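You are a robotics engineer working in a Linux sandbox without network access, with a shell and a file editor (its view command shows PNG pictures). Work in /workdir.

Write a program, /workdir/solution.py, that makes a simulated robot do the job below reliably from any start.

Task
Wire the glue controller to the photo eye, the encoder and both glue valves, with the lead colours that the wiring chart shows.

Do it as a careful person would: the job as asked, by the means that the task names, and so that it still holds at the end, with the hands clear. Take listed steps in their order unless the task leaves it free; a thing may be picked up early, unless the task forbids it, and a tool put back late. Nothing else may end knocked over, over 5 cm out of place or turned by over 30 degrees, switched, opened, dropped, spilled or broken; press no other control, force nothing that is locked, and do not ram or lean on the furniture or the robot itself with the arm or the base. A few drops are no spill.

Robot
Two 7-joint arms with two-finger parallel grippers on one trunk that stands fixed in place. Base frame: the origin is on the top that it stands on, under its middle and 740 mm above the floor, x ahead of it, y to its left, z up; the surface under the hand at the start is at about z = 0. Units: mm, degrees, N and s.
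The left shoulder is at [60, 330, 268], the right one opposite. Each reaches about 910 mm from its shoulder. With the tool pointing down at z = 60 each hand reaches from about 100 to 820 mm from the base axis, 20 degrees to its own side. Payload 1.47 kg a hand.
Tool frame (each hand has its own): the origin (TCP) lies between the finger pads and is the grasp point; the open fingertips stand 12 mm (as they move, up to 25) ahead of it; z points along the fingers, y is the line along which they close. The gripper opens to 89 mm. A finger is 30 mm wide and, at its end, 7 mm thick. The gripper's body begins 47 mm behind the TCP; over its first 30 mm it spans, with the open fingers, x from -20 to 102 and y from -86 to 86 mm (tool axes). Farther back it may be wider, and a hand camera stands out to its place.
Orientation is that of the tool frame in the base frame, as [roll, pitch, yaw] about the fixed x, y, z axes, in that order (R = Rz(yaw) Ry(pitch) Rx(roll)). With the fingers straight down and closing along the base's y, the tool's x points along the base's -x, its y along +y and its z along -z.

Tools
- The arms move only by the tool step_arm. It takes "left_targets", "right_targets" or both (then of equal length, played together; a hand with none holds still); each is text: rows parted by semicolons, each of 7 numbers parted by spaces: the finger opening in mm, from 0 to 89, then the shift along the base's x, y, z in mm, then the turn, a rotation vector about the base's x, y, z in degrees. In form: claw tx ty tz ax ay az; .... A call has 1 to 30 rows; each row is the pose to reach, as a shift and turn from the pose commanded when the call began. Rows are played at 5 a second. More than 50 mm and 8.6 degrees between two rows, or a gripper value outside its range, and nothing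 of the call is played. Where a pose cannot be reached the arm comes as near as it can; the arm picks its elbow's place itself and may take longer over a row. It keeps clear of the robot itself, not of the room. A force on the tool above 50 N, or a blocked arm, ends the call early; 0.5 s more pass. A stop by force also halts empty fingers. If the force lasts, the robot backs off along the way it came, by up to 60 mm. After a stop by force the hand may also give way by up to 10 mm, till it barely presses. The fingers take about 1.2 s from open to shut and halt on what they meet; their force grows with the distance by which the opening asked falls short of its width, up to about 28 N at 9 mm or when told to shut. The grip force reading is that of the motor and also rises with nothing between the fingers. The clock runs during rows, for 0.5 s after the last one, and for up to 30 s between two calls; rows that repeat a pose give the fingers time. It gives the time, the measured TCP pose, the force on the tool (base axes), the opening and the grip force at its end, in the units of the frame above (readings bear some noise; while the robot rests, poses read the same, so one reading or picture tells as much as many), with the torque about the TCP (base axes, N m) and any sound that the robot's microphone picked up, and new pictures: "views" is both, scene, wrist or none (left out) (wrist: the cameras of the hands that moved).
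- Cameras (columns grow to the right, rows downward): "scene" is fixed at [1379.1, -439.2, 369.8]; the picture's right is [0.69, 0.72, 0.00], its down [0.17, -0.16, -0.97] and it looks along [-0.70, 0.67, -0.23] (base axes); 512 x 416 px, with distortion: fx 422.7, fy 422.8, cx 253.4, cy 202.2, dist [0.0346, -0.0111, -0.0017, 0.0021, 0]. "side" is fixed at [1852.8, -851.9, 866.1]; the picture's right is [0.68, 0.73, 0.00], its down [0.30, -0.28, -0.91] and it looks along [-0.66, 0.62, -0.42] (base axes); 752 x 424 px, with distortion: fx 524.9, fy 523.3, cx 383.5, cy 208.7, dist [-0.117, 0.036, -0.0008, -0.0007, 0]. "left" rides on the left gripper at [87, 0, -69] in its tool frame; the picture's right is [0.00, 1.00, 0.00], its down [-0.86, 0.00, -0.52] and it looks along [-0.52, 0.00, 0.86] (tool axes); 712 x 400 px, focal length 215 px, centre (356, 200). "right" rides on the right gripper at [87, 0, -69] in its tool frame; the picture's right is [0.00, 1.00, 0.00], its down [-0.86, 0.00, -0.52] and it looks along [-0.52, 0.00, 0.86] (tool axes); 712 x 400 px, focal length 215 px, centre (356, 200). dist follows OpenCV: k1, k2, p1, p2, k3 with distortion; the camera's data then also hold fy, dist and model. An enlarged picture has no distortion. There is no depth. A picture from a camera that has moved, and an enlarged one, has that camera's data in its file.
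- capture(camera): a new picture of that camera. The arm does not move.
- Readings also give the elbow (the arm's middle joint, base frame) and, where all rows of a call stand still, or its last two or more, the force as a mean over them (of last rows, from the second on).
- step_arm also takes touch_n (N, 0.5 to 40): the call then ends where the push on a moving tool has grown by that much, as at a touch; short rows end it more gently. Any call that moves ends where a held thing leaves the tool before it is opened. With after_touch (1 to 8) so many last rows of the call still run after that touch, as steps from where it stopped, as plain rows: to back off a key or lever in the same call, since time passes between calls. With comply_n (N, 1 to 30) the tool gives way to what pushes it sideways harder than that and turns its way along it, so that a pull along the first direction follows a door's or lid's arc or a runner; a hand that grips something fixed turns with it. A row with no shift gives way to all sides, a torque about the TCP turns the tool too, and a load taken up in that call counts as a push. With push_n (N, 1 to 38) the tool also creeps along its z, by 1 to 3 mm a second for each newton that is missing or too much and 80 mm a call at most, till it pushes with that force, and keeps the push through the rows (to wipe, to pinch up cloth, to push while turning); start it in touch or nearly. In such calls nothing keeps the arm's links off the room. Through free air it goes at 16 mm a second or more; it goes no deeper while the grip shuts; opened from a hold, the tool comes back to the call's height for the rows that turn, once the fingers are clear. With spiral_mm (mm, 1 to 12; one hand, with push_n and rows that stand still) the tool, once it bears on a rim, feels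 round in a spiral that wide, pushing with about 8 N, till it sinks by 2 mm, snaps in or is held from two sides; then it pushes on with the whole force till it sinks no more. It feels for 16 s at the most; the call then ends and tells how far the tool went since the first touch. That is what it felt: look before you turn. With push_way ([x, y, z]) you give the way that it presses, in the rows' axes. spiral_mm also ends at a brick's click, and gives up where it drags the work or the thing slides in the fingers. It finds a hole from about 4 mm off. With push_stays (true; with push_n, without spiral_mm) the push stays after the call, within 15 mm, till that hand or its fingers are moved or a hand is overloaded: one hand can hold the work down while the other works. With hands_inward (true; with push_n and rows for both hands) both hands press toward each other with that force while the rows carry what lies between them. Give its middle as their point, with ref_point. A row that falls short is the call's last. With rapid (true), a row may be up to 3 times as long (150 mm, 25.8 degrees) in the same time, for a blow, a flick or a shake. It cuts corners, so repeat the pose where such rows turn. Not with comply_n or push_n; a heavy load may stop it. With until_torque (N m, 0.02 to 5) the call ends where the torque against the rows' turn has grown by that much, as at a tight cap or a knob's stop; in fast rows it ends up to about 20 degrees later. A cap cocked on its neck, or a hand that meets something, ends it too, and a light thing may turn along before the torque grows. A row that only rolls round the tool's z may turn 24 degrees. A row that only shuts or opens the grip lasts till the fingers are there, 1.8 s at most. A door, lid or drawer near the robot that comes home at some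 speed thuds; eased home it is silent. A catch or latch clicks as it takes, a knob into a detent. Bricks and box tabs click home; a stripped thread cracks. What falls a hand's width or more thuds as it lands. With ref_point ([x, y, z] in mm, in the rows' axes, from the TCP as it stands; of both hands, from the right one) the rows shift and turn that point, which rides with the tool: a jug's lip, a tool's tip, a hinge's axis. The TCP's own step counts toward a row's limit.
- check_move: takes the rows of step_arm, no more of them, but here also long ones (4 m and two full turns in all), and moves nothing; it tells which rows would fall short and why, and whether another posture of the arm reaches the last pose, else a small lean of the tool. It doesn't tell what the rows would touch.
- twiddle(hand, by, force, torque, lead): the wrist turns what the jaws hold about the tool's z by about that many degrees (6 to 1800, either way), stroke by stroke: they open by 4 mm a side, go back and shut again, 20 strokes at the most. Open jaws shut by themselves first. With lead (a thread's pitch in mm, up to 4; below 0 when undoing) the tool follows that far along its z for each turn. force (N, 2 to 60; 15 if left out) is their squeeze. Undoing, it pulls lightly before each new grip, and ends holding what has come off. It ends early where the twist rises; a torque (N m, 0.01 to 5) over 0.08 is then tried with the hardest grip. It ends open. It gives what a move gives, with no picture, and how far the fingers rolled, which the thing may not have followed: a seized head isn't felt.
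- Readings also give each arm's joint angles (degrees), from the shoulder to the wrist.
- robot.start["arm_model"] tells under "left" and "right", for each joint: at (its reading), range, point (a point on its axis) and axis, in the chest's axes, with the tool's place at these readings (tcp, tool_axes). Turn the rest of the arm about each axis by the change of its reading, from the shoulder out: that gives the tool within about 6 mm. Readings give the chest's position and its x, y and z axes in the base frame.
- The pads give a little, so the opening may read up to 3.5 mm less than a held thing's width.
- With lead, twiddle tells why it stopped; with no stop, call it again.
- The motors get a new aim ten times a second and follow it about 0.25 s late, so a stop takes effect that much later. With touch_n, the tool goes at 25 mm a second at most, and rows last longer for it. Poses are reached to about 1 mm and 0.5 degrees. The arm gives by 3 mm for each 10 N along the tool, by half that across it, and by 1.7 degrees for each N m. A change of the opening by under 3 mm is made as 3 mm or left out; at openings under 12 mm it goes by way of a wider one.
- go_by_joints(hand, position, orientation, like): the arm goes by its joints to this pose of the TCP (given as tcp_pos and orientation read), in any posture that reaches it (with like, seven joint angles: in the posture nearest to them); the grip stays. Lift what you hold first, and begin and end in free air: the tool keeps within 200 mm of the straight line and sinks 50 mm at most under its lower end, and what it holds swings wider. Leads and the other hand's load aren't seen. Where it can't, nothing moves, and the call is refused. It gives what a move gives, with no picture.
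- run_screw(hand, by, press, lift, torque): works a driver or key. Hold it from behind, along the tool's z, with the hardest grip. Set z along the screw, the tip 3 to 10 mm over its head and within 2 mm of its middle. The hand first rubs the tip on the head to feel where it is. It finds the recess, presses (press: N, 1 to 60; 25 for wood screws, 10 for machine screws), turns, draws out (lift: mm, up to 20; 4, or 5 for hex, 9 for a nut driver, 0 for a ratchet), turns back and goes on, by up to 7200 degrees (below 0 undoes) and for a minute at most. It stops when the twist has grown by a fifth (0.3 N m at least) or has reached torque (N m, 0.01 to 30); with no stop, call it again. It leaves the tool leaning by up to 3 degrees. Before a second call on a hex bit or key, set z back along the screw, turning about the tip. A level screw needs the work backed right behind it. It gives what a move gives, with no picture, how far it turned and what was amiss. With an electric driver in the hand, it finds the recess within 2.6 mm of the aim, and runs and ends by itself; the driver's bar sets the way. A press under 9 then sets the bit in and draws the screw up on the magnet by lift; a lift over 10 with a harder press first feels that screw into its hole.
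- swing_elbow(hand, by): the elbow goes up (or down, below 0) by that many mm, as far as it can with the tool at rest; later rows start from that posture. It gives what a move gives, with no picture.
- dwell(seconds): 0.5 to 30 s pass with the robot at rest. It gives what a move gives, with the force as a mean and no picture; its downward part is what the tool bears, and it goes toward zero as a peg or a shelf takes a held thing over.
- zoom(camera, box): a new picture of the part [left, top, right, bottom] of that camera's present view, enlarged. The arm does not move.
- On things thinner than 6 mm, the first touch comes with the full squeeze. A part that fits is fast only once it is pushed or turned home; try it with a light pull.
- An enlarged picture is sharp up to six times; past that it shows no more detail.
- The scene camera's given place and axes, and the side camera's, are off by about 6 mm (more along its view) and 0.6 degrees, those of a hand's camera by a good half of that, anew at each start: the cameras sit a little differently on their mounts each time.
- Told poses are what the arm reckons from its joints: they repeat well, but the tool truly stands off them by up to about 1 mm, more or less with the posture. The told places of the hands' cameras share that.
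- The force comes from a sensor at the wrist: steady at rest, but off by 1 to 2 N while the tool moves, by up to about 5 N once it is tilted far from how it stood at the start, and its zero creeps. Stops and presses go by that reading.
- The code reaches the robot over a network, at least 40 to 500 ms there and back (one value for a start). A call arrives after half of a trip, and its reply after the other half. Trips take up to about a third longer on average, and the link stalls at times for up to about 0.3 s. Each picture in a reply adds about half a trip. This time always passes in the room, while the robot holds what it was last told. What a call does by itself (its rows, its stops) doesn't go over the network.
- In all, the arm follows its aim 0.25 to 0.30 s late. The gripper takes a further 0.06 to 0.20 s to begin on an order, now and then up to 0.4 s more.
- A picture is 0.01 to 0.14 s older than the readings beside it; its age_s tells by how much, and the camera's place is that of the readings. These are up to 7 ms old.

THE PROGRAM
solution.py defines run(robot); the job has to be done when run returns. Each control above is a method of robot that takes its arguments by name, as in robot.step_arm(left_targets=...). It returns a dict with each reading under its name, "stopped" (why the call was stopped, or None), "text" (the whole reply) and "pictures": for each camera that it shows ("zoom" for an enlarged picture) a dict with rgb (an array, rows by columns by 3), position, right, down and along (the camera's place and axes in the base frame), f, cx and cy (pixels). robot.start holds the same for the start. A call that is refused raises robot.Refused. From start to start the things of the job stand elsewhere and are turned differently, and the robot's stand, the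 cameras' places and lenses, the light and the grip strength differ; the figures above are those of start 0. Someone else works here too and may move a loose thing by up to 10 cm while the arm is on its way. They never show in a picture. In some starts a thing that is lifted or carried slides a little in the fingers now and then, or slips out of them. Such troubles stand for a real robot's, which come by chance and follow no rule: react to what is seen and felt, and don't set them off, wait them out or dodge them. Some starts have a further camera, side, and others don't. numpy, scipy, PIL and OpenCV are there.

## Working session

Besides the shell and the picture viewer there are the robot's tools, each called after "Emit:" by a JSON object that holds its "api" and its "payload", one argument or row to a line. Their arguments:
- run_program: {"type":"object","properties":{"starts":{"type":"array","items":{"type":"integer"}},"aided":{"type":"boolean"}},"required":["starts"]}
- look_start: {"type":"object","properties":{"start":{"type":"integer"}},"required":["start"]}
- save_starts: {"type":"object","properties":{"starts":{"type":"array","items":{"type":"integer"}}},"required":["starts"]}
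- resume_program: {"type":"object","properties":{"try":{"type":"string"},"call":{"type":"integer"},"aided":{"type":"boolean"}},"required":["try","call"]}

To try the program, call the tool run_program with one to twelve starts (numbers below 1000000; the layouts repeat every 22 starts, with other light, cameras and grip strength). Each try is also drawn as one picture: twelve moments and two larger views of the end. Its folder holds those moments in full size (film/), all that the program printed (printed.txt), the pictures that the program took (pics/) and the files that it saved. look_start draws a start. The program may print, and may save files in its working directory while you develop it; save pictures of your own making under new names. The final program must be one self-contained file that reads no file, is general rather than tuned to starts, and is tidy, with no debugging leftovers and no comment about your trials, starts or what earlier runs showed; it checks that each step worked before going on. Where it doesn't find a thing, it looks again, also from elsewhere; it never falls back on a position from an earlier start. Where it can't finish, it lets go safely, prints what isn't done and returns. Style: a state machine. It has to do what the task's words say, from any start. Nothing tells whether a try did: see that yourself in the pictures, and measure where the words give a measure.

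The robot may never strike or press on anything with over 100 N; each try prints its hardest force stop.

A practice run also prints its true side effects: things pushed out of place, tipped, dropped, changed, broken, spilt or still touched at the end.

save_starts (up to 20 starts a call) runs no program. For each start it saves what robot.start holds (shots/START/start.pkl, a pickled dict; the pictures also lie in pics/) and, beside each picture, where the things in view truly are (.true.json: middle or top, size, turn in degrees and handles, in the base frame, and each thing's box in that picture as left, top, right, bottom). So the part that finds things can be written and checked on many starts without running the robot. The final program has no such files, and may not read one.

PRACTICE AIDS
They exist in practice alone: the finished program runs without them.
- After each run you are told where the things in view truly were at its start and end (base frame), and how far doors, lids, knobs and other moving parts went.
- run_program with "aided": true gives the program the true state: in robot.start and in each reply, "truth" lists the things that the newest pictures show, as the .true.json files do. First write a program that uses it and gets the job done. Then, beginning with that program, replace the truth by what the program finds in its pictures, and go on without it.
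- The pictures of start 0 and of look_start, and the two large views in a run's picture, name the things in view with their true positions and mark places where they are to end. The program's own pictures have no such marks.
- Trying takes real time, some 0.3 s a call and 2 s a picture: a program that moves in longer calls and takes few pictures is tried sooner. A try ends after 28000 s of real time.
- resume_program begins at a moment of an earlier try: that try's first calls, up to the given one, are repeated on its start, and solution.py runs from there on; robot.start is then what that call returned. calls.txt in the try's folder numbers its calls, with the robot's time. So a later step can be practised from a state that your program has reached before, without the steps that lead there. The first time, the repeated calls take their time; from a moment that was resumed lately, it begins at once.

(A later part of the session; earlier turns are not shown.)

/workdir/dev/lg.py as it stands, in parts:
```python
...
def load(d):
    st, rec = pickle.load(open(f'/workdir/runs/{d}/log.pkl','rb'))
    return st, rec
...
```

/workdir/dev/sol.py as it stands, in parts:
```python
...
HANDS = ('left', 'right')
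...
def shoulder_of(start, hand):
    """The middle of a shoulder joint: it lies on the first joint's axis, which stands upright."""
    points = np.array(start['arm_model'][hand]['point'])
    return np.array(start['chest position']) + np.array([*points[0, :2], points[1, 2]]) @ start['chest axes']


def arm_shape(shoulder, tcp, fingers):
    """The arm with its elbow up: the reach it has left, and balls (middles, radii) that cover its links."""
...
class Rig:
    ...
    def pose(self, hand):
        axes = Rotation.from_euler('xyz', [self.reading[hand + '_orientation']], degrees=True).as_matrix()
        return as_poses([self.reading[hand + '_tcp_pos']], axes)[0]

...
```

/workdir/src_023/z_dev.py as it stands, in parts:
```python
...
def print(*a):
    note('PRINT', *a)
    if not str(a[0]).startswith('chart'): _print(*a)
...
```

```bash
cd /workdir; cat src/e_job.py src/z_dev.py; cat dev/build.sh dev/lg.py dev/ed.py dev/calls.py
```

```text
# ---------------------------------------------------------------- the job

# roll: the hand's roll about the plug at the socket; NaN if the plug first has to be moved.
Task = namedtuple('Task', 'cost hand plug grip socket roll')

PARK = {'left': np.array([480, 630, 260, 0, 0, 0.0]), 'right': np.array([480, -520, 260, 0, 0, 0.0])}
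FINGER_BOX, ROW_BOX = (256, 200, 456, 350), (131, 110, 581, 260)
LOOK_OPENING = 20.0
TOW_COST = 13.0       # a plug whose best grip is rated worse than this is pulled free by its cord
MOST_SETBACKS = 10    # for one lead
MOST_STEPS = 400


def both(left_y, right_y, x, z, lean):
    """A pose for each hand, with the cameras on the far side."""
    return {hand: np.array([x, y, z, 0, lean, 0.0]) for hand, y in zip(HANDS, (left_y, right_y))}


class Job:
    """The state machine: each state is a method that returns the next one."""

    def __init__(self, robot):
        self.robot = robot
        self.cell = Cell(robot.start)
        self.rig = Rig(robot, self.cell)
        self.colour_of = {}          # socket -> lead colour
        self.views, self.loose = [], []
        self.colour = self.task = None   # the lead in work, and what is being done with it
        self.held = None             # the grip as measured, while a plug is in the fingers
        self.setbacks = Counter()    # by lead colour
        self.missed = []             # grips that failed
        self.phantoms = []           # seeming plugs that a close look did not bear out
        self.cramped = []            # places where a close look showed no room for the hand
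        self.laid = []               # where the plug in work has been put down before
        self.doubtful = None         # a socket where a plug was put in but not heard to snap
        self.unchecked = []          # filled sockets that have not been looked at since

    def run(self):
        state = self.get_ready
        for _ in range(MOST_STEPS):
            try:
                state = state()
            except (Trouble, self.robot.Refused) as trouble:
                print(f'Setback: {trouble}')
                state = self.after_trouble(state)
            if state is None:
                break
        self.report()

    def after_trouble(self, state):
        if state == self.finish:
            return None
        self.setbacks[self.colour] += 1
        if self.setbacks[None] > MOST_SETBACKS or len(self.cell.sockets) < 8:
            return self.finish
        return self.let_go

    def report(self):
        left = [f'{a} to {b}' for a, b in ROWS if not {a, b} <= self.cell.filled]
        print('Not done: ' + ', '.join(left) if left else 'All four leads are plugged in.')

    def leads_left(self):
        """The colours of the leads that are still to be done, in their order."""
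        return [colour for colour in map(self.colour_of.get, WORK_ORDER)
                if self.open_sockets(colour) and self.setbacks[colour] <= MOST_SETBACKS]

    def open_sockets(self, colour):
        return [name for name, own in self.colour_of.items() if own == colour and name not in self.cell.filled]

    # ---- getting to know the place

    def get_ready(self):
        """Lift both hands, bring the arms into an elbow-up posture and calibrate the cameras."""
        rig = self.rig
        rig.opening = dict.fromkeys(HANDS, 30.0)
        rig.go({hand: [moved(pose, UP * max(0, 400 - pose[2]))] for hand, pose in rig.aim.items()})
        waiting = [('right', -170, 20), ('left', 430, -12)] * 2
        while waiting:
            hand, y, turn = waiting.pop(0)
            try:
                rig.reading = self.robot.go_by_joints(hand=hand, position=[500, y, 420], orientation=[180, 0, 0],
                                                      like=[turn, 0, 0, 90, 0, 90, turn])
                rig.aim[hand] = rig.pose(hand)
                waiting = [other for other in waiting if other[0] != hand]
            except self.robot.Refused:
                if all(other[0] != hand for other in waiting):
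                    raise
        self.calibrate()
        return self.find_chart

    def calibrate(self):
        rig, waiting = self.rig, list(HANDS)
        for x in (675, 710, 745):
            rig.go({hand: [pose] for hand, pose in both(400, -100, x, 240, 20).items()})
            for hand in list(waiting):
                rig.bench_colour[hand] = bench_colour(rig.picture(hand))
                pose = rig.pose(hand)
                error, contrast = mount_error(rig.look(hand, (276, 190, 436, 280)), pose[:3], tool_axes(pose)[0],
                                              rig.width(hand))
                note('mount', hand, error.round(1), round(contrast, 2))
                if contrast > 0.15:
                    rig.mount_error[hand] = error
                    waiting.remove(hand)
            if not waiting:
                return

    def find_chart(self):
        """Read the chart: from the front, else from above."""
        self.rig.opening = dict.fromkeys(HANDS, LOOK_OPENING)
        for poses in (both(330, -130, 510, 350, -30), both(290, -130, 340, 430, 20),
                      both(420, -30, 510, 380, -20), both(200, -240, 420, 430, 10)):
            self.rig.go({hand: [pose] for hand, pose in poses.items()})
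            self.cell.chart = read_chart([self.rig.look(hand, (116, 40, 596, 310)) for hand in HANDS])
            if self.cell.chart:
                note('chart', self.cell.chart.top.round(), bearing(self.cell.chart.across).round())
                for names, colour in zip(ROWS, self.cell.chart.colours):
                    print(f'chart: {names[0]} - {colour} - {names[1]}')
                    self.colour_of.update(dict.fromkeys(names, colour))
                return self.find_sockets
        raise Trouble('the chart cannot be read')

    def find_sockets(self):
        cell, rig, found = self.cell, self.rig, []
        for left_y, right_y, x in ((400, -100, 645), (330, -170, 630), (470, -30, 630), (400, -100, 600),
                                   (260, -240, 640)):
            rig.go({hand: [cell.within_reach(hand, pose)] for hand, pose in both(left_y, right_y, x, 185, -10).items()})
            for hand in HANDS:
                found += find_sockets(rig.look(hand, ROW_BOX))
            named = name_sockets(found)
            if len(named) == 8:
                cell.sockets = named
                note({k: v[:2].round(1).tolist() for k, v in self.cell.sockets.items()})
                return self.look_over
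        raise Trouble('not all sockets can be seen')

    def look_over(self):
        """Find the loose plugs, looking from other places for as long as some are missing."""
        cell, rig = self.cell, self.rig
        middle = np.mean([place[1] for place in cell.sockets.values()])
        wanted = {colour: len(self.open_sockets(colour)) for colour in self.leads_left()}
        rig.opening = dict.fromkeys(HANDS, LOOK_OPENING)
        self.colour = self.task = None
        self.views, self.loose, found = [], [], []
        for shift, out, z in ((0, 70, 250), (110, 30, 270), (-110, 30, 270), (0, -110, 330)):
            if sum(plug.score > 1.3 for plug in self.loose) == sum(wanted.values()):
                break
            poses = both(middle + shift + 250, middle + shift - 250, cell.face + out, z, 22)
            rig.travel({hand: cell.within_reach(hand, pose) for hand, pose in poses.items()})
            views = [rig.look(hand) for hand in HANDS]
            self.views += views
            if cell.bench is None:
                cell.bench = bench_extent(views, cell.face - 90)
                note('bench', cell.bench)
            found += [plug for view in views for colour in wanted for plug in find_plugs(view, colour, *cell.bench)
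                      if not cell.hides(view.eye, plug.at) and not self.is_phantom(plug)]
            self.loose = [plug for colour, count in wanted.items()
                          for plug in distinct([p for p in found if p.colour == colour])[:count]]
        note('loose', len(self.views), *(f'{p.colour[0]}({p.at[0]:.0f},{p.at[1]:.0f},{p.heading:.0f}|{p.score:.1f})' for p in self.loose))
        return self.plan

    def is_phantom(self, plug):
        return any(other.colour == plug.colour and np.linalg.norm(other.at - plug.at) < 20
                   and plug.score < other.score + 0.2 for other in self.phantoms)

    # ---- deciding

    def view_of(self, point):
        return min(self.views[:2], key=lambda view: np.linalg.norm(view.eye - point))

    def options(self, plug, view, sockets, hands=HANDS, slack=0):
        """For each socket, the best way to get this plug into it: directly, or by first moving it."""
        cell = self.cell
        poses = grip_poses(GRIPS, plug.at, plug.heading)
        others = [other for other in self.loose if np.linalg.norm(other.at - plug.at) > 13]
        widths, firm, costs = np.array([(grip.width, grip.firm, grip.cost) for grip in GRIPS]).T
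        costs += clutter(poses, widths, plug, view, others)
        if cord_on_barrel(view, plug.colour, plug.at, level(plug.heading)):
            costs += 5 * (widths == 2 * BARREL_R)
        best = {}
        for hand in hands:
            good = usable(cell, hand, poses, 2 * BARREL_R + PLAY, slack)
            failed = [task.grip for task in self.missed
                      if task.hand == hand and np.linalg.norm(task.plug.at - plug.at) < 30]
            own = costs + [1.5 * sum(alike(grip, other) for other in failed) for grip in GRIPS]
            for socket in sockets if good.any() else ():
                rolls = socket_rolls(cell, hand, socket, GRIPS)
                total = np.where(good, own + np.fmin(2 * (1 - firm) + abs(rolls) / 35, 3), np.inf)
                i = total.argmin()
                if socket not in best or total[i] < best[socket].cost:
                    best[socket] = Task(total[i], hand, plug, GRIPS[i], socket, rolls[i])
        return best

    def plan(self):
        """Take the leads in their order, and of each first the plug that lies nearer to the devices."""
        if not self.leads_left():
            return self.inspect if self.unchecked else self.finish
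        self.colour = self.leads_left()[0]
        sockets = self.open_sockets(self.colour)
        plugs = [plug for plug in self.loose if plug.colour == self.colour]
        ways = [{} if any(np.linalg.norm(plug.at - at) < 8 for at in self.cramped)
                else self.options(plug, self.view_of(plug.at), sockets) for plug in plugs]
        stuck = [plug for plug, way in zip(plugs, ways) if all(task.cost > TOW_COST for task in way.values())]
        for plug in stuck + [None] * (len(plugs) < len(sockets)):
            tow = self.plan_tow(plug)
            if tow:
                return tow
        ways = sorted(filter(None, ways), key=lambda way: min(t.plug.at[0] + 4 * t.cost for t in way.values()))
        if not ways:
            raise Trouble(f'the {self.colour} lead cannot be gripped' if plugs else f'a {self.colour} plug is missing')

        def cost(task):
            # Drawing the first plug far forward would swing the other one away.
            pull = (self.cell.sockets[task.socket] - task.plug.at) @ level(task.plug.heading)
            return task.cost + sum(other.cost + max(0, pull - 100) / 15
                                   for way in ways[1:] for name, other in way.items() if name != task.socket)

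        self.task = min(ways[0].values(), key=cost)
        return self.pick

    def plan_tow(self, plug):
        """Choose where to take the cord of a plug that cannot be gripped, or (None) not even be seen."""
        cell, colour = self.cell, self.colour
        low, high = np.array([cell.face, cell.bench[0][1]]), cell.bench[1]
        spots = cord_spots(self.views[:2], colour, low, high)
        if not len(spots):
            return None
        if plug:
            end, hidden = np.append((plug.at - BOOT_END * level(plug.heading))[:2], plug.heading), 0
        else:
            to_edge = np.minimum(spots[:, :2] - low + [50, 0], high - spots[:, :2]).min(1)
            end, hidden = spots[to_edge.argmin()], CORD_LENGTH / 2
        lengths = along_cord(spots, end)
        for i in np.argsort(lengths)[::5]:
            at = np.append(spots[i, :2], CORD_R)
            tried = any(np.linalg.norm(task.plug.at - at) < 25 for task in self.missed if task.grip in CORD_GRIPS)
            if tried or not 30 < lengths[i] < CORD_LENGTH:
                continue
            for grip, hand, heading in product(CORD_GRIPS, HANDS, spots[i, 2] + np.array([0, -180])):
                cord, pose = Plug(colour, at, heading, 0), grip_poses([grip], at, [heading])
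                if (usable(cell, hand, pose, grip.width + PLAY + 6)[0]
                        and clutter(pose, np.array([grip.width]), cord, self.view_of(at), self.loose)[0] < 1):
                    self.task = Task(0, hand, cord, grip, None, np.nan)
                    return partial(self.tow, end * [1, 1, 0], lengths[i] + hidden)
        return None

    # ---- handling a plug

    def hover(self, hand, pose, point):
        """Bring the hand over a grip pose, the other one out of its way, and take a close look at a point."""
        idle = HANDS[hand == 'left']
        self.rig.travel({hand: self.cell.within_reach(hand, backed(pose, HOVER)), idle: PARK[idle]})
        return self.rig.look_at(hand, point)

    def pick(self):
        """Look at the plug from close above and take it."""
        rig, task, view = self.rig, self.task, None
        for _ in range(3):
            pose = grip_pose(task.grip, task.plug.at, task.plug.heading)
            if view and rig.miss(task.hand, backed(pose, HOVER)) < 25:
                break
            rig.opening[task.hand] = task.grip.width + PLAY
            view = self.hover(task.hand, pose, task.plug.at)
            seen = find_plugs(view, self.colour, task.plug.at - 30, task.plug.at + 30)
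            if not seen:
                self.phantoms.append(task.plug)
                raise Trouble('the plug is no longer where it was')
            plug = min(seen, key=lambda p: np.linalg.norm(p.at - task.plug.at))
            task = self.options(plug, view, [task.socket], [task.hand], slack=2).get(task.socket)
            if task is None:
                self.cramped.append(self.task.plug.at)
                raise Trouble('the plug cannot be gripped where it is')
            note('pick', task.hand, plug.colour, plug.at.round(1), round(plug.heading), task.socket, task.roll, task.grip[:4], round(task.cost, 1))
        self.task = task
        covered, way = (cord_on_pin, -1) if task.grip.width == 2 * BARREL_R else (cord_on_barrel, 1)
        self.take(draw=way * covered(view, self.colour, task.plug.at, level(task.plug.heading)))
        return self.lay if np.isnan(task.roll) else self.insert

    def take(self, draw=0):
        """Feel down to the bench, shut the fingers and lift; first draw the plug forward or back from under a cord."""
        rig, (_, hand, plug, grip, _, _) = self.rig, self.task
< truncated lines 281-343 >
...laces, room = good_places(cell, self.views[:2], self.loose, socket)
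        at = places * [1, 1, 0] + (BARREL_R + 0.5) * UP
        shift = at - plug.at
        # A plug that is pushed back against its cord tends to spring away again.
        cost = (np.linalg.norm(shift, axis=1) + 0.7 * abs(wrap(places[:, 2] - plug.heading)) - 7 * room
                + np.maximum(0, -shift @ level(plug.heading))
                + sum(2 * np.maximum(0, 90 - np.linalg.norm(at - place, axis=1)) for place in self.laid))
        order = np.argsort(cost)
        order = order[~self.tethered(at[order], 0.75 * CORD_LENGTH)][:600]
        poses = np.zeros((0, 6))
        if len(order):
            poses = np.stack([grip_poses([self.held._replace(roll=roll)], at[order], places[order, 2])
                              for roll in (0, self.held.roll / 2)], 1).reshape(-1, 6)
            poses = poses[usable(cell, hand, poses, self.held.width + PLAY)]
        if not len(poses):
            raise Trouble('there is no free place for the plug')
        self.put_down(poses[0])
        note('  laid', poses[0].round())
        self.laid.append(moved(poses[0], FINGER_TIP * tool_axes(poses[0])[0, :, 2])[:3])
        self.setbacks[self.colour] += 0.5
        self.missed.pop()
        return self.look_over

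    def tow(self, end, length):
        """Take the cord, and drag the plug that trails this far behind into the open."""
        rig, cell, (_, hand, cord, grip, _, _) = self.rig, self.cell, self.task
        rig.opening[hand] = grip.width + PLAY
        view = self.hover(hand, grip_pose(grip, cord.at, cord.heading), cord.at)
        spots = cord_spots([view], self.colour, cord.at - 12, cord.at + 12)
        if not len(spots):
            self.missed.append(self.task)
            raise Trouble('the cord is no longer where it was')
        gaps = np.linalg.norm(spots[:, :2] - cord.at[:2], axis=1)
        x, y, _ = spots[gaps < gaps.min() + 5].mean(0)
        turn = (spots[gaps.argmin(), 2] - cord.heading + 90) % 180 - 90
        cord = cord._replace(at=np.array([x, y, CORD_R]), heading=cord.heading + turn)
        self.task = self.task._replace(plug=cord)

        low, high = cell.bench
        goals = lattice(np.arange(cell.face + 70, high[0] - 50, 20), np.arange(low[1] + 50, high[1] - 50, 20), [12])
        trail = end - goals
        distance = np.linalg.norm(trail, axis=1)
        places = goals + trail * np.minimum(1, length / distance)[:, None]
        cost = (abs(places[:, 0] - cell.face - 110) + 2 * np.maximum(0, length + 40 - distance)
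                + 0.15 * np.linalg.norm(goals - cord.at, axis=1)
                - 2 * np.minimum(elbow_room(self.views[:2], self.loose, places), 30))
        forward = np.sign(level(cord.heading) @ (end - cord.at))
        poses = grip_poses([grip], goals, bearing(forward * trail))
        good = usable(cell, hand, poses, grip.width + PLAY) & ~self.tethered(goals, max(250, CORD_LENGTH - length - 60))
        if not good.any():
            self.missed.append(self.task)
            raise Trouble('there is nowhere to drag the cord')
        note('tow', hand, cord.at.round(), round(cord.heading), round(length), poses[good][cost[good].argmin()].round())
        self.take()
        self.put_down(poses[good][cost[good].argmin()])
        self.setbacks[self.colour] += 1
        return self.look_over

    def at_socket(self, grip, out, up=0):
        """The tool's pose with a plug that stands this far out from its seat."""
        seat = seat_of(self.cell.sockets[self.task.socket])
        return grip_pose(grip._replace(roll=self.task.roll), seat + [out, 0, up], 180.0)

    def way_to_go(self):
        """How far the plug in the fingers stands out from its seat."""
        return self.held_plug()[0][0] - seat_of(self.cell.sockets[self.task.socket])[0]

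    def see_held(self):
        """Measure how the plug sits in the fingers; returns the view and the shift, or None if it is not seen."""
        view = self.rig.look(self.task.hand, FINGER_BOX)
        shift = shift_in_hand(view, self.colour, *self.held_plug())
        note('  in hand', shift)
        if shift is not None:
            self.held = slipped(self.held, *shift)
        return view, shift

    def line_up(self):
        """Look at plug and socket, and correct the aim till the pin points at the hole."""
        rig, cell, (_, hand, _, grip, name, _) = self.rig, self.cell, self.task
        for _ in range(3):
            view, shift = self.see_held()
            if shift is None:
                raise Trouble('the plug cannot be seen in the fingers')
            if cord_on_pin(view, self.colour, *self.held_plug()):
                raise Trouble('a cord has caught on the pin')
            place, match = find_socket(view, cell.sockets[name], 7)
            note('  socket', (place - cell.sockets[name]).round(1)[:2], round(match, 2))
            aside = place[1] - cell.sockets[name][1] if match > 0.55 else 0
            cell.sockets[name][1] += aside
            way = [self.at_socket(self.held, out) for out in (STAND_OFF, 5)]
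            if (abs(self.held.along - grip.along) > 10 or abs(self.held.pitch - grip.pitch) > 14
                    or cell.margin(hand, way).min() < -3
                    or cell.margin(hand, self.at_socket(self.held, HALF_IN + 4), hand_outline(grip.width))[0] < -3):
                raise Trouble('the plug has slipped in the fingers')
            if abs(aside) < 2.5 and abs(shift[1]) < 5:
                return
            rig.go({hand: way[:1]})

    def insert(self):
        """Line the pin up with its socket and feel it in."""
        rig, hand = self.rig, self.task.hand
        self.carry(self.at_socket(self.held, STAND_OFF, 40), self.at_socket(self.held, STAND_OFF))
        for _ in range(3):
            self.line_up()
            rig.go({hand: [self.at_socket(self.held, PIN_LENGTH + 8)]})
            self.doubtful = self.task.socket
            rig.feel(hand, self.at_socket(self.held, PIN_LENGTH - 12), 7, pace=4)
            note('  felt', round(self.way_to_go(), 1), rig.force(hand))
            if self.way_to_go() > PIN_LENGTH - 5:
                rig.search(hand)
                if self.holds():
                    self.see_held()
                note('  spiral', round(self.way_to_go(), 1), rig.force(hand), rig.width(hand), (rig.pose(hand) - self.at_socket(self.held, self.way_to_go())).round(1))
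            if self.way_to_go() <= PIN_LENGTH - 5 or not self.holds():
                return self.push_home
            self.move_held([moved(rig.aim[hand], (12, 0, 0)), self.at_socket(self.held, STAND_OFF)], 10)
        raise Trouble('the pin did not find the socket')

    def push_home(self):
        """Push the plug in till it snaps; with a weak grip only so far that it stays in the socket."""
        rig, (_, hand, _, grip, name, _) = self.rig, self.task
        if not grip.firm and self.holds() and self.way_to_go() > HALF_IN:
            rig.feel(hand, moved(rig.pose(hand), (HALF_IN - self.way_to_go(), 0, 0)), 14, pace=4)
            note('  half in', round(self.way_to_go(), 1), rig.force(hand), rig.width(hand))
        for rows in (9, 6):
            if grip.firm and self.doubtful and self.holds() and rig.push(hand, 34, rows):
                self.doubtful = None
                self.cell.filled.add(name)
                self.unchecked.append(name)
        note('  pushed', not self.doubtful, round(self.way_to_go(), 1), rig.force(hand), rig.width(hand), (rig.pose(hand) - self.at_socket(self.held, self.way_to_go())).round(1))
        self.laid = []
        self.leave_socket()
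        if self.doubtful:
            return self.inspect
        self.missed.pop()
        return self.look_over

    def leave_socket(self):
        rig, hand, self.held = self.rig, self.task.hand, None
        rig.ease(hand)
        rig.set_fingers(hand, 2 * BARREL_R + PLAY)
        clear = backed(moved(rig.aim[hand], (10, 0, 0)), 28)
        rig.go({hand: [moved(rig.aim[hand], (9, 0, 1)), clear, moved(clear, (8, 0, 47))]})

    def inspect(self):
        """Look closely at a socket: a plug that may not be home is pressed, a lost one fetched again."""
        cell, name, doubtful = self.cell, self.doubtful or self.unchecked.pop(), bool(self.doubtful)
        self.colour, self.doubtful = self.colour_of[name], None
        pose = grip_pose(BOOT_GRIP, seat_of(cell.sockets[name]) + [HALF_IN, 0, 0], 180.0)
        hand = max(HANDS, key=lambda hand: cell.margin(hand, pose)[0])
        self.task = Task(0, hand, None, BOOT_GRIP, name, 0)
        self.rig.opening[hand] = 2 * BARREL_R + PLAY
        for out, up in ((-8, 2), (15, -13), (-25, 15)):
            view = self.hover(hand, self.at_socket(BOOT_GRIP, out, up), cell.sockets[name] + [25, 0, 0])
            proud = standing_out(view, self.colour, cell.sockets[name])
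            empty = proud is None and find_socket(view, cell.sockets[name], 3)[1] > 0.75
            note('inspect', name, proud, round(find_socket(view, cell.sockets[name], 3)[1], 2))
            if proud is not None or empty:
                break
        if empty:
            cell.filled.discard(name)
            raise Trouble(f'there is no plug in {name}')
        cell.filled.add(name)
        if doubtful or (proud is not None and proud > 6.5):
            if self.setbacks[self.colour] <= MOST_SETBACKS:
                return partial(self.press_home, HALF_IN + 5 if proud is None else proud)
            cell.filled.remove(name)
        return self.inspect if self.unchecked and not self.leads_left() else self.look_over

    def press_home(self, proud):
        """Shut the fingers round the boot of a plug that stands out, and push on the barrel's shoulder."""
        rig, hand, name = self.rig, self.task.hand, self.task.socket
        self.unchecked.append(name)
        self.setbacks[self.colour] += 0.5
        pose = self.at_socket(BOOT_GRIP, proud)
        rig.go({hand: [moved(pose, 45 * UP), moved(pose, 22 * UP)]})
        rig.feel(hand, pose, 8)
        rig.set_fingers(hand, 0)
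        note('  on boot', rig.width(hand), (rig.pose(hand) - pose).round(1)[:3])
        if rig.width(hand) < 1:
            self.cell.filled.remove(name)
            self.unchecked.pop()
            raise Trouble(f'there is no plug in {name}')
        rig.push(hand, 38, 11)
        note('  press', 'snap' in rig.reading['text'], rig.force(hand), rig.width(hand), (rig.pose(hand) - pose).round(1))
        self.leave_socket()
        return self.inspect

    def let_go(self):
        """After a setback: put back what the hand holds, open it and draw it up."""
        rig, task = self.rig, self.task
        if task:
            hand = task.hand
            if self.held and rig.width(hand) > self.held.width - 2.5:
                pose = grip_pose(self.held, task.plug.at + 0.5 * UP, task.plug.heading)
                try:
                    self.put_down(pose)
                except Trouble:
                    rig.feel(hand, moved(rig.aim[hand], -UP * (rig.aim[hand][2] - pose[2])), 5)
            self.held = self.task = None
            if rig.opening[hand] == 0:
                rig.set_fingers(hand, max(rig.width(hand), BARREL_R) + PLAY)
            if rig.aim[hand][2] < HOVER:
                rig.go({hand: [backed(rig.aim[hand], HOVER - 20)]}, pace=25)
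        return self.inspect if self.doubtful else self.look_over

    def finish(self):
        if self.cell.chart:
            self.rig.travel(PARK)


def alike(a, b):
    return a.width == b.width and a.flip == b.flip and abs(a.pitch - b.pitch) < 12 and abs(a.roll - b.roll) < 6


def run(robot):
    Job(robot).run()


# ---- development only
import pickle, time, traceback
_notes = open('notes.txt', 'w')
_rec = []
def note(*a):
    with np.printoptions(suppress=True, precision=1):
        _notes.write(f'[{len(_rec)}] ' + ' '.join(str(x) for x in a).replace('np.float64', '') + '\n'); _notes.flush()
_print = print
def print(*a):
    note('PRINT', *a)
    if not str(a[0]).startswith('chart'): _print(*a)
def _slim(r):
    r = dict(r)
    r['pictures'] = {k: dict(p, rgb=cv2.imencode('.jpg', p['rgb'], [1, 96])[1]) for k, p in r.get('pictures', {}).items()}
    return r
class _Spy:
    def __init__(s, robot):
        s._r = robot; s.start = robot.start; s.Refused = robot.Refused
    def __getattr__(s, name):
        def call(**kw):
            r = getattr(s._r, name)(**kw)
            _rec.append((name, kw, _slim(r)))
            if r.get('stopped') and 'touch_n' not in kw: note('STOPPED', r['stopped'])
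            return r
        return call
_run = run
def run(robot):
    t0 = time.time()
    try:
        _run(_Spy(robot))
    except Exception:
        note(traceback.format_exc()); raise
    finally:
        note('real', round(time.time() - t0))
        pickle.dump((_slim(robot.start), _rec), open('log.pkl', 'wb'))
#!/bin/sh
# build.sh: development build; build.sh final: the program alone
cd /workdir
cat src/a_head.py src/b_see.py src/c_plan.py src/d_move.py src/e_job.py > dev/sol.py
if [ "$1" = final ]; then sed '/^ *note(/d' dev/sol.py | sed -e :a -e '/^\n*$/{$d;N;ba' -e '}' > solution.py
else cat dev/sol.py src/z_dev.py > solution.py; fi
echo "def note(*a): print(*a)" >> dev/sol.py
python3 -c "import sys; sys.path.insert(0,'dev'); import sol"
import pickle, cv2, numpy as np, sys
sys.path.insert(0,'/workdir/dev')
def load(d):
    st, rec = pickle.load(open(f'/workdir/runs/{d}/log.pkl','rb'))
    return st, rec
def pic(reply, key=None):
    p = reply['pictures']; p = p[key] if key else next(iter(p.values()))
    rgb = p['rgb']
    if rgb.ndim < 3: rgb = cv2.imdecode(rgb, 1)
    return dict(p, rgb=rgb)
def pose(reply, hand):
    import sol
    from scipy.spatial.transform import Rotation
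    ax = Rotation.from_euler('xyz',[reply[hand+'_orientation']],degrees=True).as_matrix()
    return np.array(reply[hand+'_tcp_pos']), ax[0]
def png(d, rec, i):
    """Picture of call i (1-based) without JPEG loss, if saved."""
    import glob
    p = pic(rec[i-1][2]); k = sum(len(r['pictures']) for _, _, r in rec[:i-1])
    fs = [f for f in sorted(glob.glob(f'/workdir/runs/{d}/pics/*.png')) if '/000_' not in f]
    for f in fs[max(0, k-3):k+4]:
        im = cv2.imread(f)[..., ::-1]
        if im.shape == p['rgb'].shape and abs(im.astype(int) - p['rgb']).mean() < 4: return dict(p, rgb=im.copy())
    return p
def sub(f,a,b):
    f='/workdir/src/'+f; s=open(f).read(); assert s.count(a)==1,(f,a,s.count(a))
    open(f,'w').write(s.replace(a,b))
from lg import *
st,rec=load(sys.argv[1]); h=sys.argv[2]
for i in range(int(sys.argv[3])-1,int(sys.argv[4])):
    n,kw,r=rec[i]
    if n=='step_arm':
        t=kw.get(h+'_targets','').split('; ')
        print(i+1,len(t),t[-1],{k:v for k,v in kw.items() if 'targets' not in k and k!='push_way'} or '',r['t'],r[h+'_tcp_pos'],r[h+'_orientation'],r[h+'_ft_force'],r[h+'_grip_width'],(r['stopped'] or '')[30:70],[l for l in r['text'].split('\n') if 'heard' in l] or '')
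```

```bash
cd /workdir; sed -n 270,348p src/e_job.py; cp -r src src_024
```

```text
                self.cramped.append(self.task.plug.at)
                raise Trouble('the plug cannot be gripped where it is')
            note('pick', task.hand, plug.colour, plug.at.round(1), round(plug.heading), task.socket, task.roll, task.grip[:4], round(task.cost, 1))
        self.task = task
        covered, way = (cord_on_pin, -1) if task.grip.width == 2 * BARREL_R else (cord_on_barrel, 1)
        self.take(draw=way * covered(view, self.colour, task.plug.at, level(task.plug.heading)))
        return self.lay if np.isnan(task.roll) else self.insert

    def take(self, draw=0):
        """Feel down to the bench, shut the fingers and lift; first draw the plug forward or back from under a cord."""
        rig, (_, hand, plug, grip, _, _) = self.rig, self.task
        self.missed.append(self.task)
        self.unchecked = list(self.cell.filled)
        pose = grip_pose(grip, plug.at, plug.heading)
        dip = PLAY / 2 * abs(np.sin(np.radians(grip.roll)))   # the lower finger rises by this as it shuts
        rig.opening[hand] = grip.width + PLAY
        rig.travel({hand: backed(pose, 45)})
        rig.go({hand: [backed(pose, 19)]})
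        touched = rig.feel(hand, moved(pose, UP * (dip + 1.5)), 6)
        short = rig.pose(hand)[2] - pose[2] - dip - 1.5
        if short < (1.3 if touched else 2.5):
            rig.play({hand: rig.rows(hand, [moved(pose, -UP * (0 if touched else max(0, short)))], 5)})
        elif grip.bite - short < 3:
            raise Trouble('the fingers came down on something')
        note('  down', touched, round(short, 1), rig.force(hand))
        rig.set_fingers(hand, 0)
        note('  closed', rig.force(hand), rig.width(hand), (rig.pose(hand) - pose).round(1)[:3], 'DRAW' * abs(draw))
        self.held = grip._replace(rise=grip.rise + rig.pose(hand)[2] - pose[2])
        self.check_hold()
        clear = moved(pose, 4 * UP + draw * (PIN_LENGTH + 8) * level(plug.heading))
        if draw and usable(self.cell, hand, clear[None], grip.width)[0]:
            self.move_held([moved(pose, 3 * UP), clear, backed(clear, HOVER)], 20)
        else:
            self.move_held([backed(pose, HOVER)], 25)

    def holds(self):
        return -2.5 < self.rig.width(self.task.hand) - self.held.width < 1.2

    def check_hold(self):
        if not self.holds():
            self.held = None
            raise Trouble(f'the fingers do not hold the lead as they should ({self.rig.width(self.task.hand):.1f} mm)')

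    def move_held(self, way, pace):
        """Move what the fingers hold, but stop before a cord that has snagged is pulled hard."""
        self.rig.go({self.task.hand: way}, pace, touch_n=12)
        self.check_hold()

    def held_plug(self):
        """The place and direction of the plug in the fingers."""
        pose, own = self.rig.pose(self.task.hand), grip_pose(self.held, np.zeros(3), 0)
        turn = tool_axes(pose)[0] @ tool_axes(own)[0].T
        return pose[:3] - turn @ own[:3], turn[:, 0]

    def carry(self, goal, *then):
        self.move_held(self.rig.route(self.task.hand, goal, held_outline(self.held)) + list(then), 32)

    def put_down(self, pose):
        rig, hand = self.rig, self.task.hand
        self.carry(backed(pose, HOVER), backed(pose, 15))
        rig.feel(hand, pose, 5)
        rig.set_fingers(hand, self.held.width + PLAY)
        self.held = None
        rig.go({hand: [backed(pose, HOVER)]})

    def tethered(self, places, length):
        """Which places are farther than this from a socket that holds the lead's other plug."""
        return np.any([np.linalg.norm(places - self.cell.sockets[name], axis=1) > length if name in self.cell.filled
                       else np.zeros(len(places), bool) for name, own in self.colour_of.items() if own == self.colour], 0)

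    def lay(self):
        """Put the plug down where it lies free and can be taken straight to its socket."""
        cell, (_, hand, plug, _, socket, _) = self.cell, self.task
        places, room = good_places(cell, self.views[:2], self.loose, socket)
        at = places * [1, 1, 0] + (BARREL_R + 0.5) * UP
        shift = at - plug.at
        # A plug that is pushed back against its cord tends to spring away again.
        cost = (np.linalg.norm(shift, axis=1) + 0.7 * abs(wrap(places[:, 2] - plug.heading)) - 7 * room
                + np.maximum(0, -shift @ level(plug.heading))
```

```bash
cd /workdir; cat > dev/t_post.py <<'EOF'
from lg import *
import glob, os
import sol
from sol import *
for d in sorted(glob.glob('/workdir/runs/02[34]_start*'))+sorted(glob.glob('/workdir/runs/018_start*')):
    d=os.path.basename(d)
    try: st,rec=load(d)
    except Exception as e: print(d,e); continue
    out=[]
    for h in HANDS:
        sh=shoulder_of(st,h); worst=(0,0); mj3=0
        for i,(n,kw,r) in enumerate(rec):
            if i<6 or h+'_elbow' not in r: continue
            p,ax=pose(r,h)
            _,b,_=arm_shape(sh,p[None],ax[None,:,2])
            e=np.linalg.norm(b[0,6]-r[h+'_elbow'])
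            if e>worst[0]: worst=(round(e),i+1)
            mj3=max(mj3,abs(r[h+'_joint angles'][2]))
        out.append((worst,round(mj3)))
    leant=[i+1 for i,(n,kw,r) in enumerate(rec) if 'leant' in r['text']]
    print(d,out,leant)
EOF
cd dev; python3 t_post.py
```

```text
023_start22 [((43, 168), 27), ((45, 54), 19)] []
023_start23 [((53, 179), 28), ((27, 21), 26)] []
023_start26 [((62, 195), 32), ((64, 12), 19)] []
023_start28 [((136, 189), 54), ((56, 215), 28)] []
023_start29 [((69, 242), 31), ((19, 62), 18)] []
023_start34 [((31, 218), 26), ((14, 167), 25)] []
023_start35 [((53, 143), 28), ((43, 49), 19)] []
023_start37 [((100, 224), 43), ((77, 241), 33)] []
023_start38 [((71, 76), 32), ((26, 41), 34)] []
023_start42 [((50, 20), 30), ((36, 171), 22)] []
023_start46 [((59, 24), 27), ((30, 37), 29)] []
023_start55 [((41, 23), 26), ((17, 184), 24)] []
024_start28 [((86, 231), 37), ((72, 249), 30)] []
024_start29 [((44, 24), 24), ((40, 216), 19)] []
024_start44 [((74, 174), 38), ((44, 53), 18)] []
024_start45 [((43, 253), 23), ((35, 53), 22)] []
024_start47 [((35, 24), 27), ((20, 224), 24)] []
024_start49 [((35, 157), 23), ((29, 26), 29)] []
024_start50 [((136, 211), 53), ((49, 39), 22)] []
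024_start51 [((45, 24), 24), ((35, 48), 17)] []
024_start53 [((53, 202), 26), ((36, 20), 34)] [198]
024_start54 [((38, 165), 21), ((175, 192), 54)] []
024_start58 [((34, 109), 20), ((16, 160), 19)] []
024_start61 [((189, 229), 150), ((317, 313), 125)] [132, 133, 134, 216, 217, 218]
018_start24 [((228, 158), 60), ((43, 114), 53)] []
018_start25 [((35, 22), 31), ((19, 226), 25)] []
018_start27 [((39, 150), 25), ((52, 221), 36)] []
018_start31 [((54, 180), 27), ((32, 20), 30)] []
018_start32 [((54, 191), 30), ((27, 18), 24)] []
018_start33 [((97, 329), 48), ((42, 331), 40)] []
018_start36 [((43, 198), 22), ((31, 24), 25)] []
018_start39 [((51, 199), 36), ((66, 55), 29)] []
018_start40 [((46, 211), 24), ((21, 39), 37)] []
018_start41 [((48, 247), 24), ((43, 25), 29)] []
018_start43 [((36, 189), 18), ((88, 249), 37)] []
018_start52 [((51, 183), 21), ((30, 26), 15)] []
```

```bash
cd /workdir/dev; cat > t_post2.py <<'EOF'
from lg import *
import sol
from sol import *
d=sys.argv[1]; st,rec=load(d)
for i in range(int(sys.argv[3])-1,int(sys.argv[4])):
    n,kw,r=rec[i]
    if n in('zoom','capture'): continue
    for h in sys.argv[2].split(','):
        sh=shoulder_of(st,h)
        p,ax=pose(r,h)
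        _,b,_=arm_shape(sh,p[None],ax[None,:,2])
        print(i+1,h[0],p.round(),np.round(r[h+'_orientation']),np.round(r[h+'_joint angles']),np.round(r[h+'_elbow']),round(np.linalg.norm(b[0,6]-r[h+'_elbow'])))
EOF
python3 t_post2.py 024_start61 left 112 134;  python3 t_post2.py 024_start61 right 112 134; python3 - <<'EOF'
from lg import *
st,rec=load('024_start53'); print(rec[197][2]['text'][:900])
st,rec=load('024_start61'); print(rec[131][2]['text'][:700])
print(st['arm_model']['left'])
EOF
```

```text
112 l [586. 495.  65.] [-180.   -0.   -0.] [-60.  38.  48. 107. -36.  51.   6.] [199. 490. 477.] 114
113 l [584. 495.  65.] [-180.   -0.    0.] [-60.  38.  48. 107. -36.  51.   6.] [199. 489. 478.] 114
114 l [586. 495.  65.] [-180.   -0.    0.] [-59.  38.  48. 107. -36.  51.   6.] [200. 489. 477.] 113
115 l [604. 494. 141.] [-180.   -0.    0.] [-60.  34.  52. 100. -30.  61.   3.] [192. 475. 492.] 104
116 l [638. 400. 250.] [-180.  -22.    0.] [-71.  16.  68. 113. -19.  40.   6.] [138. 408. 545.] 67
119 l [598. 510. 271.] [180. -22.   0.] [-95.  13.  79. 114.  -8.  43. -14.] [104. 410. 551.] 60
122 l [598. 291. 271.] [180. -22.   0.] [-110.    7.  116.  121.  -12.   41.   13.] [101. 357. 562.] 30
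125 l [459. 400. 330.] [180. -22.   0.] [-135.   46.  138.  134.  -35.   63.   18.] [-46. 484. 500.] 182
126 l [458. 400. 330.] [180. -22.   0.] [-135.   46.  138.  134.  -35.   63.   18.] [-46. 484. 500.] 182
129 l [777. 230. 107.] [-180.    4.  117.] [-160.  -70.  135.   35.   46.   82.  112.] [344. 266. 331.] 34
131 l [775. 228.  72.] [-180.    4.  117.] [-157.  -71.  135.   41.   47.   78.  110.] [342. 253. 327.] 46
132 l [776. 227.  45.] [-180.    4.  117.] [-157.  -74.  135.   41.   48.   75.  110.] [343. 252. 315.] 47
133 l [778. 224.  32.] [180.   4. 117.] [-158.  -75.  135.   40.   49.   74.  110.] [345. 253. 307.] 45
134 l [774. 229.  87.] [-180.    4.  117.] [-158.  -71.  133.   40.   48.   80.  110.] [341. 255. 331.] 45
112 r [ 480. -521.  260.] [-180.    0.    0.] [ 18.  -3. -42. 114.  -2.  68. -23.] [  92. -356.  563.] 10
113 r [ 480. -522.  260.] [-180.    0.    0.] [ 18.  -3. -42. 114.  -2.  68. -23.] [  92. -356.  563.] 10
114 r [ 480. -522.  260.] [-180.    0.    0.] [ 18.  -3. -42. 114.  -2.  68. -23.] [  92. -356.  563.] 10
115 r [ 480. -521.  260.] [-180.    0.    0.] [ 18.  -3. -42. 114.  -2.  68. -23.] [  92. -356.  563.] 10
116 r [ 637. -101.  251.] [180. -22.  -0.] [ 37.  15. -15. 102.  -7.  44.  28.] [ 167. -265.  538.] 16
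119 r [597.   9. 270.] [180. -22.   0.] [ 49.  18. -15.  94. -10.  51.  40.] [ 163. -233.  530.] 18
122 r [ 597. -211.  270.] [180. -22.  -0.] [ 37.  -0. -23. 118.  -8.  42.  19.] [ 110. -318.  561.] 1
125 r [ 457. -102.  330.] [180. -22.  -0.] [ 43. -18.  -7. 125. -18.  57.  44.] [  33. -363.  563.] 12
126 r [ 458. -100.  330.] [180. -22.  -0.] [ 43. -18.  -7. 124. -18.  57.  44.] [  35. -362.  563.] 12
129 r [ 480. -520.  260.] [180.  -0.   0.] [ 33.  -5. -55. 115.  -5.  68. -21.] [  86. -365.  563.] 21
131 r [ 480. -520.  260.] [180.  -0.   0.] [ 33.  -5. -55. 115.  -5.  68. -21.] [  86. -365.  563.] 21
132 r [ 480. -520.  260.] [180.  -0.   0.] [ 33.  -5. -55. 115.  -5.  68. -21.] [  86. -365.  563.] 21
133 r [ 480. -520.  260.] [180.  -0.   0.] [ 33.  -5. -55. 115.  -5.  68. -21.] [  86. -365.  563.] 21
134 r [ 480. -520.  260.] [180.  -0.   0.] [ 33.  -5. -55. 115.  -5.  68. -21.] [  86. -365.  563.] 21
t: 353.7
left_tcp_pos: [770.1, 57.7, 103.0]
left_orientation: [-167.6, -16.8, -92.5]
left_ft_force: [1.1, 0.8, -0.4]
left_moment: [-0.15, 0.16, -0.08]
left_grip_width: 14.0
left_gripper_force: 28.3
left_joint angles: [5.7, 58.6, 22.9, 58.0, -8.2, 49.3, -70.9]
left_elbow: [331.9, 282.0, 379.0]
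right_tcp_pos: [479.6, -520.0, 260.1]
right_orientation: [-180.0, -0.1, -0.1]
right_ft_force: [0.1, 0.3, -0.2]
right_moment: [-0.05, 0.03, 0.0]
right_grip_width: 20.0
right_gripper_force: 0.1
right_joint angles: [-7.8, -3.0, -16.2, 114.9, -0.8, 67.9, -23.6]
right_elbow: [92.1, -349.0, 563.0]
left joints allow a turn about the tool's z of: [110.0, -270.0]
the left upper arm leant on something, up to 5 N
chest position: [0.2, -0.1, 268.1]
chest axes: [[1.0, 0.0, 0.0], [0.0, 1.0, 0.0], [0.0, 0.0, 1.0]]
t: 233.9
left_tcp_pos: [775.8, 227.1, 45.0]
left_orientation: [-179.9, 4.0, 117.0]
left_ft_force: [0.3, 0.1, -0.1]
left_moment: [0.01, 0.05, 0.0]
left_grip_width: 25.7
left_gripper_force: 0.0
left_joint angles: [-157.3, -73.6, 134.8, 41.2, 48.4, 75.3, 110.0]
left_elbow: [342.9, 252.0, 314.8]
right_tcp_pos: [480.0, -520.0, 260.2]
right_orientation: [180.0, -0.2, 0.2]
right_ft_force: [-0.1, -0.5, 0.4]
right_moment: [0.09, -0.03, -0.02]
right_grip_width: 19.7
right_gripper_force: 0.1
right_joint angles: [32.9, -5.2, -55.4, 114.9, -4.6, 68.0, -20.9]
right_elbow: [86.0, -365.0, 563.1]
left joints allow a turn about the tool's z of: [290.0, -60.0]
the left upper arm leant on something, up to 5 N
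c
{'at': [64.17, -44.02, -25.74, 126.71, -17.63, 94.1, -136.29], 'range': [[-175.0, 175.0], [-116.0, 118.0], [-175.0, 175.0], [-3.0, 181.0], [-175.0, 175.0], [-95.0, 178.0], [-175.0, 175.0]], 'point': [[60.0, 330.0, 0.0], [60.0, 330.0, 0.0], [-28.7, 513.3, 210.7], [6.6, 492.6, 243.6], [265.8, 277.0, 341.9], [265.8, 277.0, 341.9], [320.8, 224.5, 244.9]], 'axis': [[0.0, 0.0, -1.0], [0.9001, 0.4357, 0.0], [0.3028, -0.6254, -0.7191], [0.6746, 0.6736, -0.3018], [-0.7207, 0.6895, -0.0719], [0.6913, 0.7225, 0.0003], [-0.0005, 0.0, 1.0]], 'slides': [False, False, False, False, False, False, False], 'tcp': [320.9, 224.5, 95.1], 'tool_axes': [[-1.0, 0.0005, -0.0005], [0.0005, 1.0, 0.0], [0.0005, 0.0, -1.0]]}
```

```bash
cd /workdir/dev; python3 t_post2.py 024_start54 right 165 215; echo;  python3 t_post2.py 024_start50 left 195 225
```

```text
165 r [ 481. -520.  260.] [-180.   -0.   -0.] [-10.  -3. -14. 114.  -0.  68. -24.] [  94. -349.  563.] 3
167 r [ 481. -520.  260.] [-180.   -0.   -0.] [-10.  -3. -14. 114.  -0.  68. -23.] [  95. -349.  563.] 3
168 r [ 481. -520.  260.] [-180.   -0.   -0.] [-10.  -3. -14. 114.  -0.  68. -24.] [  95. -349.  563.] 3
169 r [ 481. -520.  260.] [-180.   -0.   -0.] [-10.  -3. -14. 114.  -0.  68. -24.] [  95. -349.  563.] 3
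170 r [ 481. -520.  261.] [-180.   -0.   -0.] [-10.  -3. -14. 114.  -0.  68. -24.] [  95. -349.  563.] 3
171 r [ 481. -520.  261.] [-180.   -0.   -0.] [-10.  -3. -14. 114.  -0.  68. -24.] [  95. -349.  563.] 3
172 r [ 481. -520.  260.] [-180.   -0.   -0.] [-10.  -3. -14. 114.  -0.  68. -24.] [  95. -349.  563.] 3
173 r [ 481. -520.  260.] [-180.   -0.   -0.] [-10.  -3. -14. 114.  -0.  68. -24.] [  95. -349.  563.] 3
174 r [ 638. -100.  250.] [-180.  -22.   -0.] [ 15.  15.  10. 102. -16.  44.  34.] [ 177. -289.  538.] 10
177 r [773. -52.  97.] [-166.   32. -106.] [ 13.  50.   8.  77.  27.  25. 106.] [ 310. -263.  415.] 19
179 r [774. -66.  90.] [169. -42.  73.] [-20.  66.  51.  79. -26.  22. -50.] [ 339. -385.  357.] 142
181 r [764.  -4. 134.] [-150.   22. -101.] [ 38.  48. -17.  80.  24.  18. 118.] [ 266. -186.  427.] 45
183 r [787. -17.  62.] [154. -39.  83.] [ -9.  69.  42.  74. -40.   9. -40.] [ 350. -338.  336.] 128
184 r [801.  -4.  45.] [154. -39.  83.] [ -5.  74.  42.  66. -39.  11. -42.] [ 355. -321.  309.] 117
185 r [810.   6.  34.] [154. -39.  83.] [ -2.  78.  43.  60. -38.  13. -44.] [ 356. -306.  290.] 104
186 r [810.   6.  33.] [154. -39.  83.] [ -2.  79.  43.  60. -38.  13. -44.] [ 356. -306.  288.] 104
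187 r [810.   6.  30.] [154. -39.  83.] [ -2.  79.  43.  60. -38.  13. -44.] [ 356. -305.  287.] 103
188 r [769. -35.  86.] [154. -39.  83.] [-13.  62.  42.  84. -40.   8. -38.] [ 339. -358.  369.] 139
189 r [733. -18.  43.] [-180.  -42.   60.] [-17.  68.  50.  84. -33.  16. -33.] [ 344. -373.  344.] 158
190 r [738. -10.  33.] [-180.  -42.   60.] [-15.  70.  49.  82. -33.  16. -33.] [ 348. -364.  334.] 153
191 r [738. -10.  33.] [-180.  -42.   60.] [-15.  70.  49.  82. -33.  16. -33.] [ 348. -364.  334.] 153
192 r [711. -56.  92.] [-180.  -42.   60.] [-26.  60.  54.  96. -32.  16. -33.] [ 320. -412.  388.] 175
193 r [ 637. -100.  249.] [-180.  -22.   -0.] [ -5.  17.  33. 102. -25.  46.  40.] [ 190. -313.  535.] 38
196 r [ 480. -520.  260.] [-180.   -0.   -0.] [-34.  -3.   9. 115.   0.  68. -24.] [  96. -344.  563.] 2
198 r [ 481. -520.  260.] [-180.   -0.   -0.] [-34.  -3.   9. 115.   0.  68. -24.] [  96. -344.  563.] 2
199 r [ 481. -520.  260.] [-180.   -0.   -0.] [-34.  -3.   9. 115.   0.  68. -24.] [  96. -344.  563.] 2
200 r [ 481. -520.  260.] [-180.   -0.   -0.] [-34.  -3.   9. 115.   0.  68. -24.] [  96. -344.  563.] 2
201 r [ 481. -520.  260.] [-180.   -0.   -0.] [-34.  -3.   9. 115.   0.  68. -24.] [  96. -344.  563.] 2
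202 r [ 481. -520.  260.] [-180.   -0.   -0.] [-34.  -3.   9. 115.   0.  68. -24.] [  96. -344.  563.] 2
203 r [ 481. -520.  260.] [-180.   -0.   -0.] [-34.  -3.   9. 115.   0.  68. -24.] [  96. -344.  563.] 2
204 r [ 481. -520.  260.] [-180.   -0.   -0.] [-34.  -3.   9. 115.   0.  68. -24.] [  96. -344.  563.] 2
205 r [ 481. -520.  260.] [-180.   -0.   -0.] [-34.  -3.   9. 115.   0.  68. -24.] [  96. -344.  563.] 2
206 r [ 481. -520.  260.] [-180.   -0.   -0.] [-34.  -3.   9. 115.   0.  68. -24.] [  96. -344.  563.] 2
208 r [ 481. -520.  260.] [-180.   -0.   -0.] [-34.  -3.   9. 115.   0.  68. -24.] [  96. -344.  563.] 2
209 r [ 481. -520.  260.] [-180.   -0.   -0.] [-34.  -3.   9. 115.   0.  68. -24.] [  96. -344.  563.] 2
210 r [ 481. -520.  260.] [-180.   -0.   -0.] [-34.  -3.   9. 115.   0.  68. -24.] [  96. -344.  563.] 2
211 r [ 481. -520.  260.] [-180.   -0.   -0.] [-34.  -3.   9. 115.   0.  68. -24.] [  96. -344.  563.] 2
212 r [ 481. -520.  260.] [-180.   -0.   -0.] [-34.  -3.   9. 115.   0.  68. -24.] [  96. -344.  563.] 2
213 r [ 481. -520.  260.] [-180.   -0.   -0.] [-34.  -3.   9. 115.   0.  68. -24.] [  96. -344.  563.] 2
214 r [ 481. -520.  260.] [-180.   -0.   -0.] [-34.  -3.   9. 115.   0.  68. -24.] [  96. -344.  563.] 2

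195 l [759.  55. 105.] [-167.  -17.  -76.] [  6.  53.  23.  68. -16.  42. -48.] [321. 284. 405.] 47
196 l [759.  55. 105.] [-167.  -17.  -76.] [  6.  53.  23.  68. -16.  42. -48.] [321. 284. 405.] 47
198 l [775.  97.  89.] [170. -42. -64.] [-14.  67.  43.  61.   3.  48. -68.] [345. 363. 346.] 77
200 l [754.  39. 105.] [-164.   -8.  -75.] [ 15.  54.  15.  63. -22.  48. -40.] [315. 249. 399.] 29
202 l [772.  71.  62.] [-180.  -42.  -73.] [-14.  68.  45.  68.  -3.  36. -70.] [347. 363. 341.] 99
203 l [778.  56.  43.] [-180.  -42.  -73.] [-10.  72.  44.  63.  -4.  36. -70.] [352. 347. 323.] 89
204 l [782.  44.  31.] [-180.  -42.  -73.] [ -8.  75.  44.  59.  -4.  37. -70.] [355. 334. 309.] 81
205 l [782.  44.  31.] [-180.  -42.  -73.] [ -8.  75.  44.  59.  -4.  36. -70.] [355. 335. 309.] 82
206 l [782.  44.  31.] [-180.  -42.  -73.] [ -8.  75.  44.  59.  -4.  36. -70.] [355. 335. 309.] 82
207 l [777.  58.  92.] [-180.  -42.  -73.] [-12.  66.  45.  65.  -2.  39. -68.] [345. 352. 351.] 90
208 l [684.  48.  43.] [180. -42. -90.] [-20.  65.  50.  83.  -4.  39. -83.] [336. 390. 361.] 134
209 l [683.  39.  32.] [180. -42. -90.] [-19.  66.  50.  82.  -4.  38. -82.] [340. 384. 354.] 134
210 l [683.  39.  32.] [180. -42. -90.] [-19.  66.  50.  82.  -4.  38. -82.] [340. 384. 355.] 134
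211 l [684.  91.  91.] [180. -42. -90.] [-27.  59.  53.  86.  -2.  44. -84.] [317. 415. 391.] 136
212 l [639. 400. 250.] [180. -22.   0.] [-34.   7.  28. 114.  -1.  38.  -7.] [142. 357. 553.] 16
215 l [480. 630. 260.] [180.  -0.   0.] [-48.   8.  14. 102.  -2.  70. -34.] [130. 390. 551.] 8
217 l [480. 630. 260.] [180.  -0.   0.] [-48.   8.  14. 102.  -2.  70. -34.] [130. 390. 551.] 8
218 l [480. 630. 260.] [180.  -0.   0.] [-48.   8.  14. 102.  -2.  70. -34.] [130. 390. 551.] 8
219 l [480. 630. 260.] [180.  -0.   0.] [-48.   8.  14. 102.  -2.  70. -34.] [130. 390. 551.] 8
220 l [480. 630. 260.] [180.  -0.   0.] [-48.   8.  14. 102.  -2.  70. -34.] [130. 390. 551.] 8
221 l [480. 630. 260.] [180.  -0.   0.] [-48.   8.  14. 102.  -2.  70. -34.] [130. 390. 551.] 8
222 l [480. 630. 260.] [180.  -0.   0.] [-48.   8.  14. 102.  -2.  70. -34.] [130. 390. 551.] 8
223 l [480. 630. 260.] [180.  -0.   0.] [-48.   8.  14. 102.  -2.  70. -34.] [130. 390. 551.] 8
224 l [480. 630. 260.] [180.  -0.   0.] [-48.   8.  14. 102.  -2.  70. -34.] [130. 390. 551.] 8
225 l [480. 630. 260.] [180.  -0.   0.] [-48.   8.  13. 102.  -2.  70. -34.] [130. 390. 551.] 8
```

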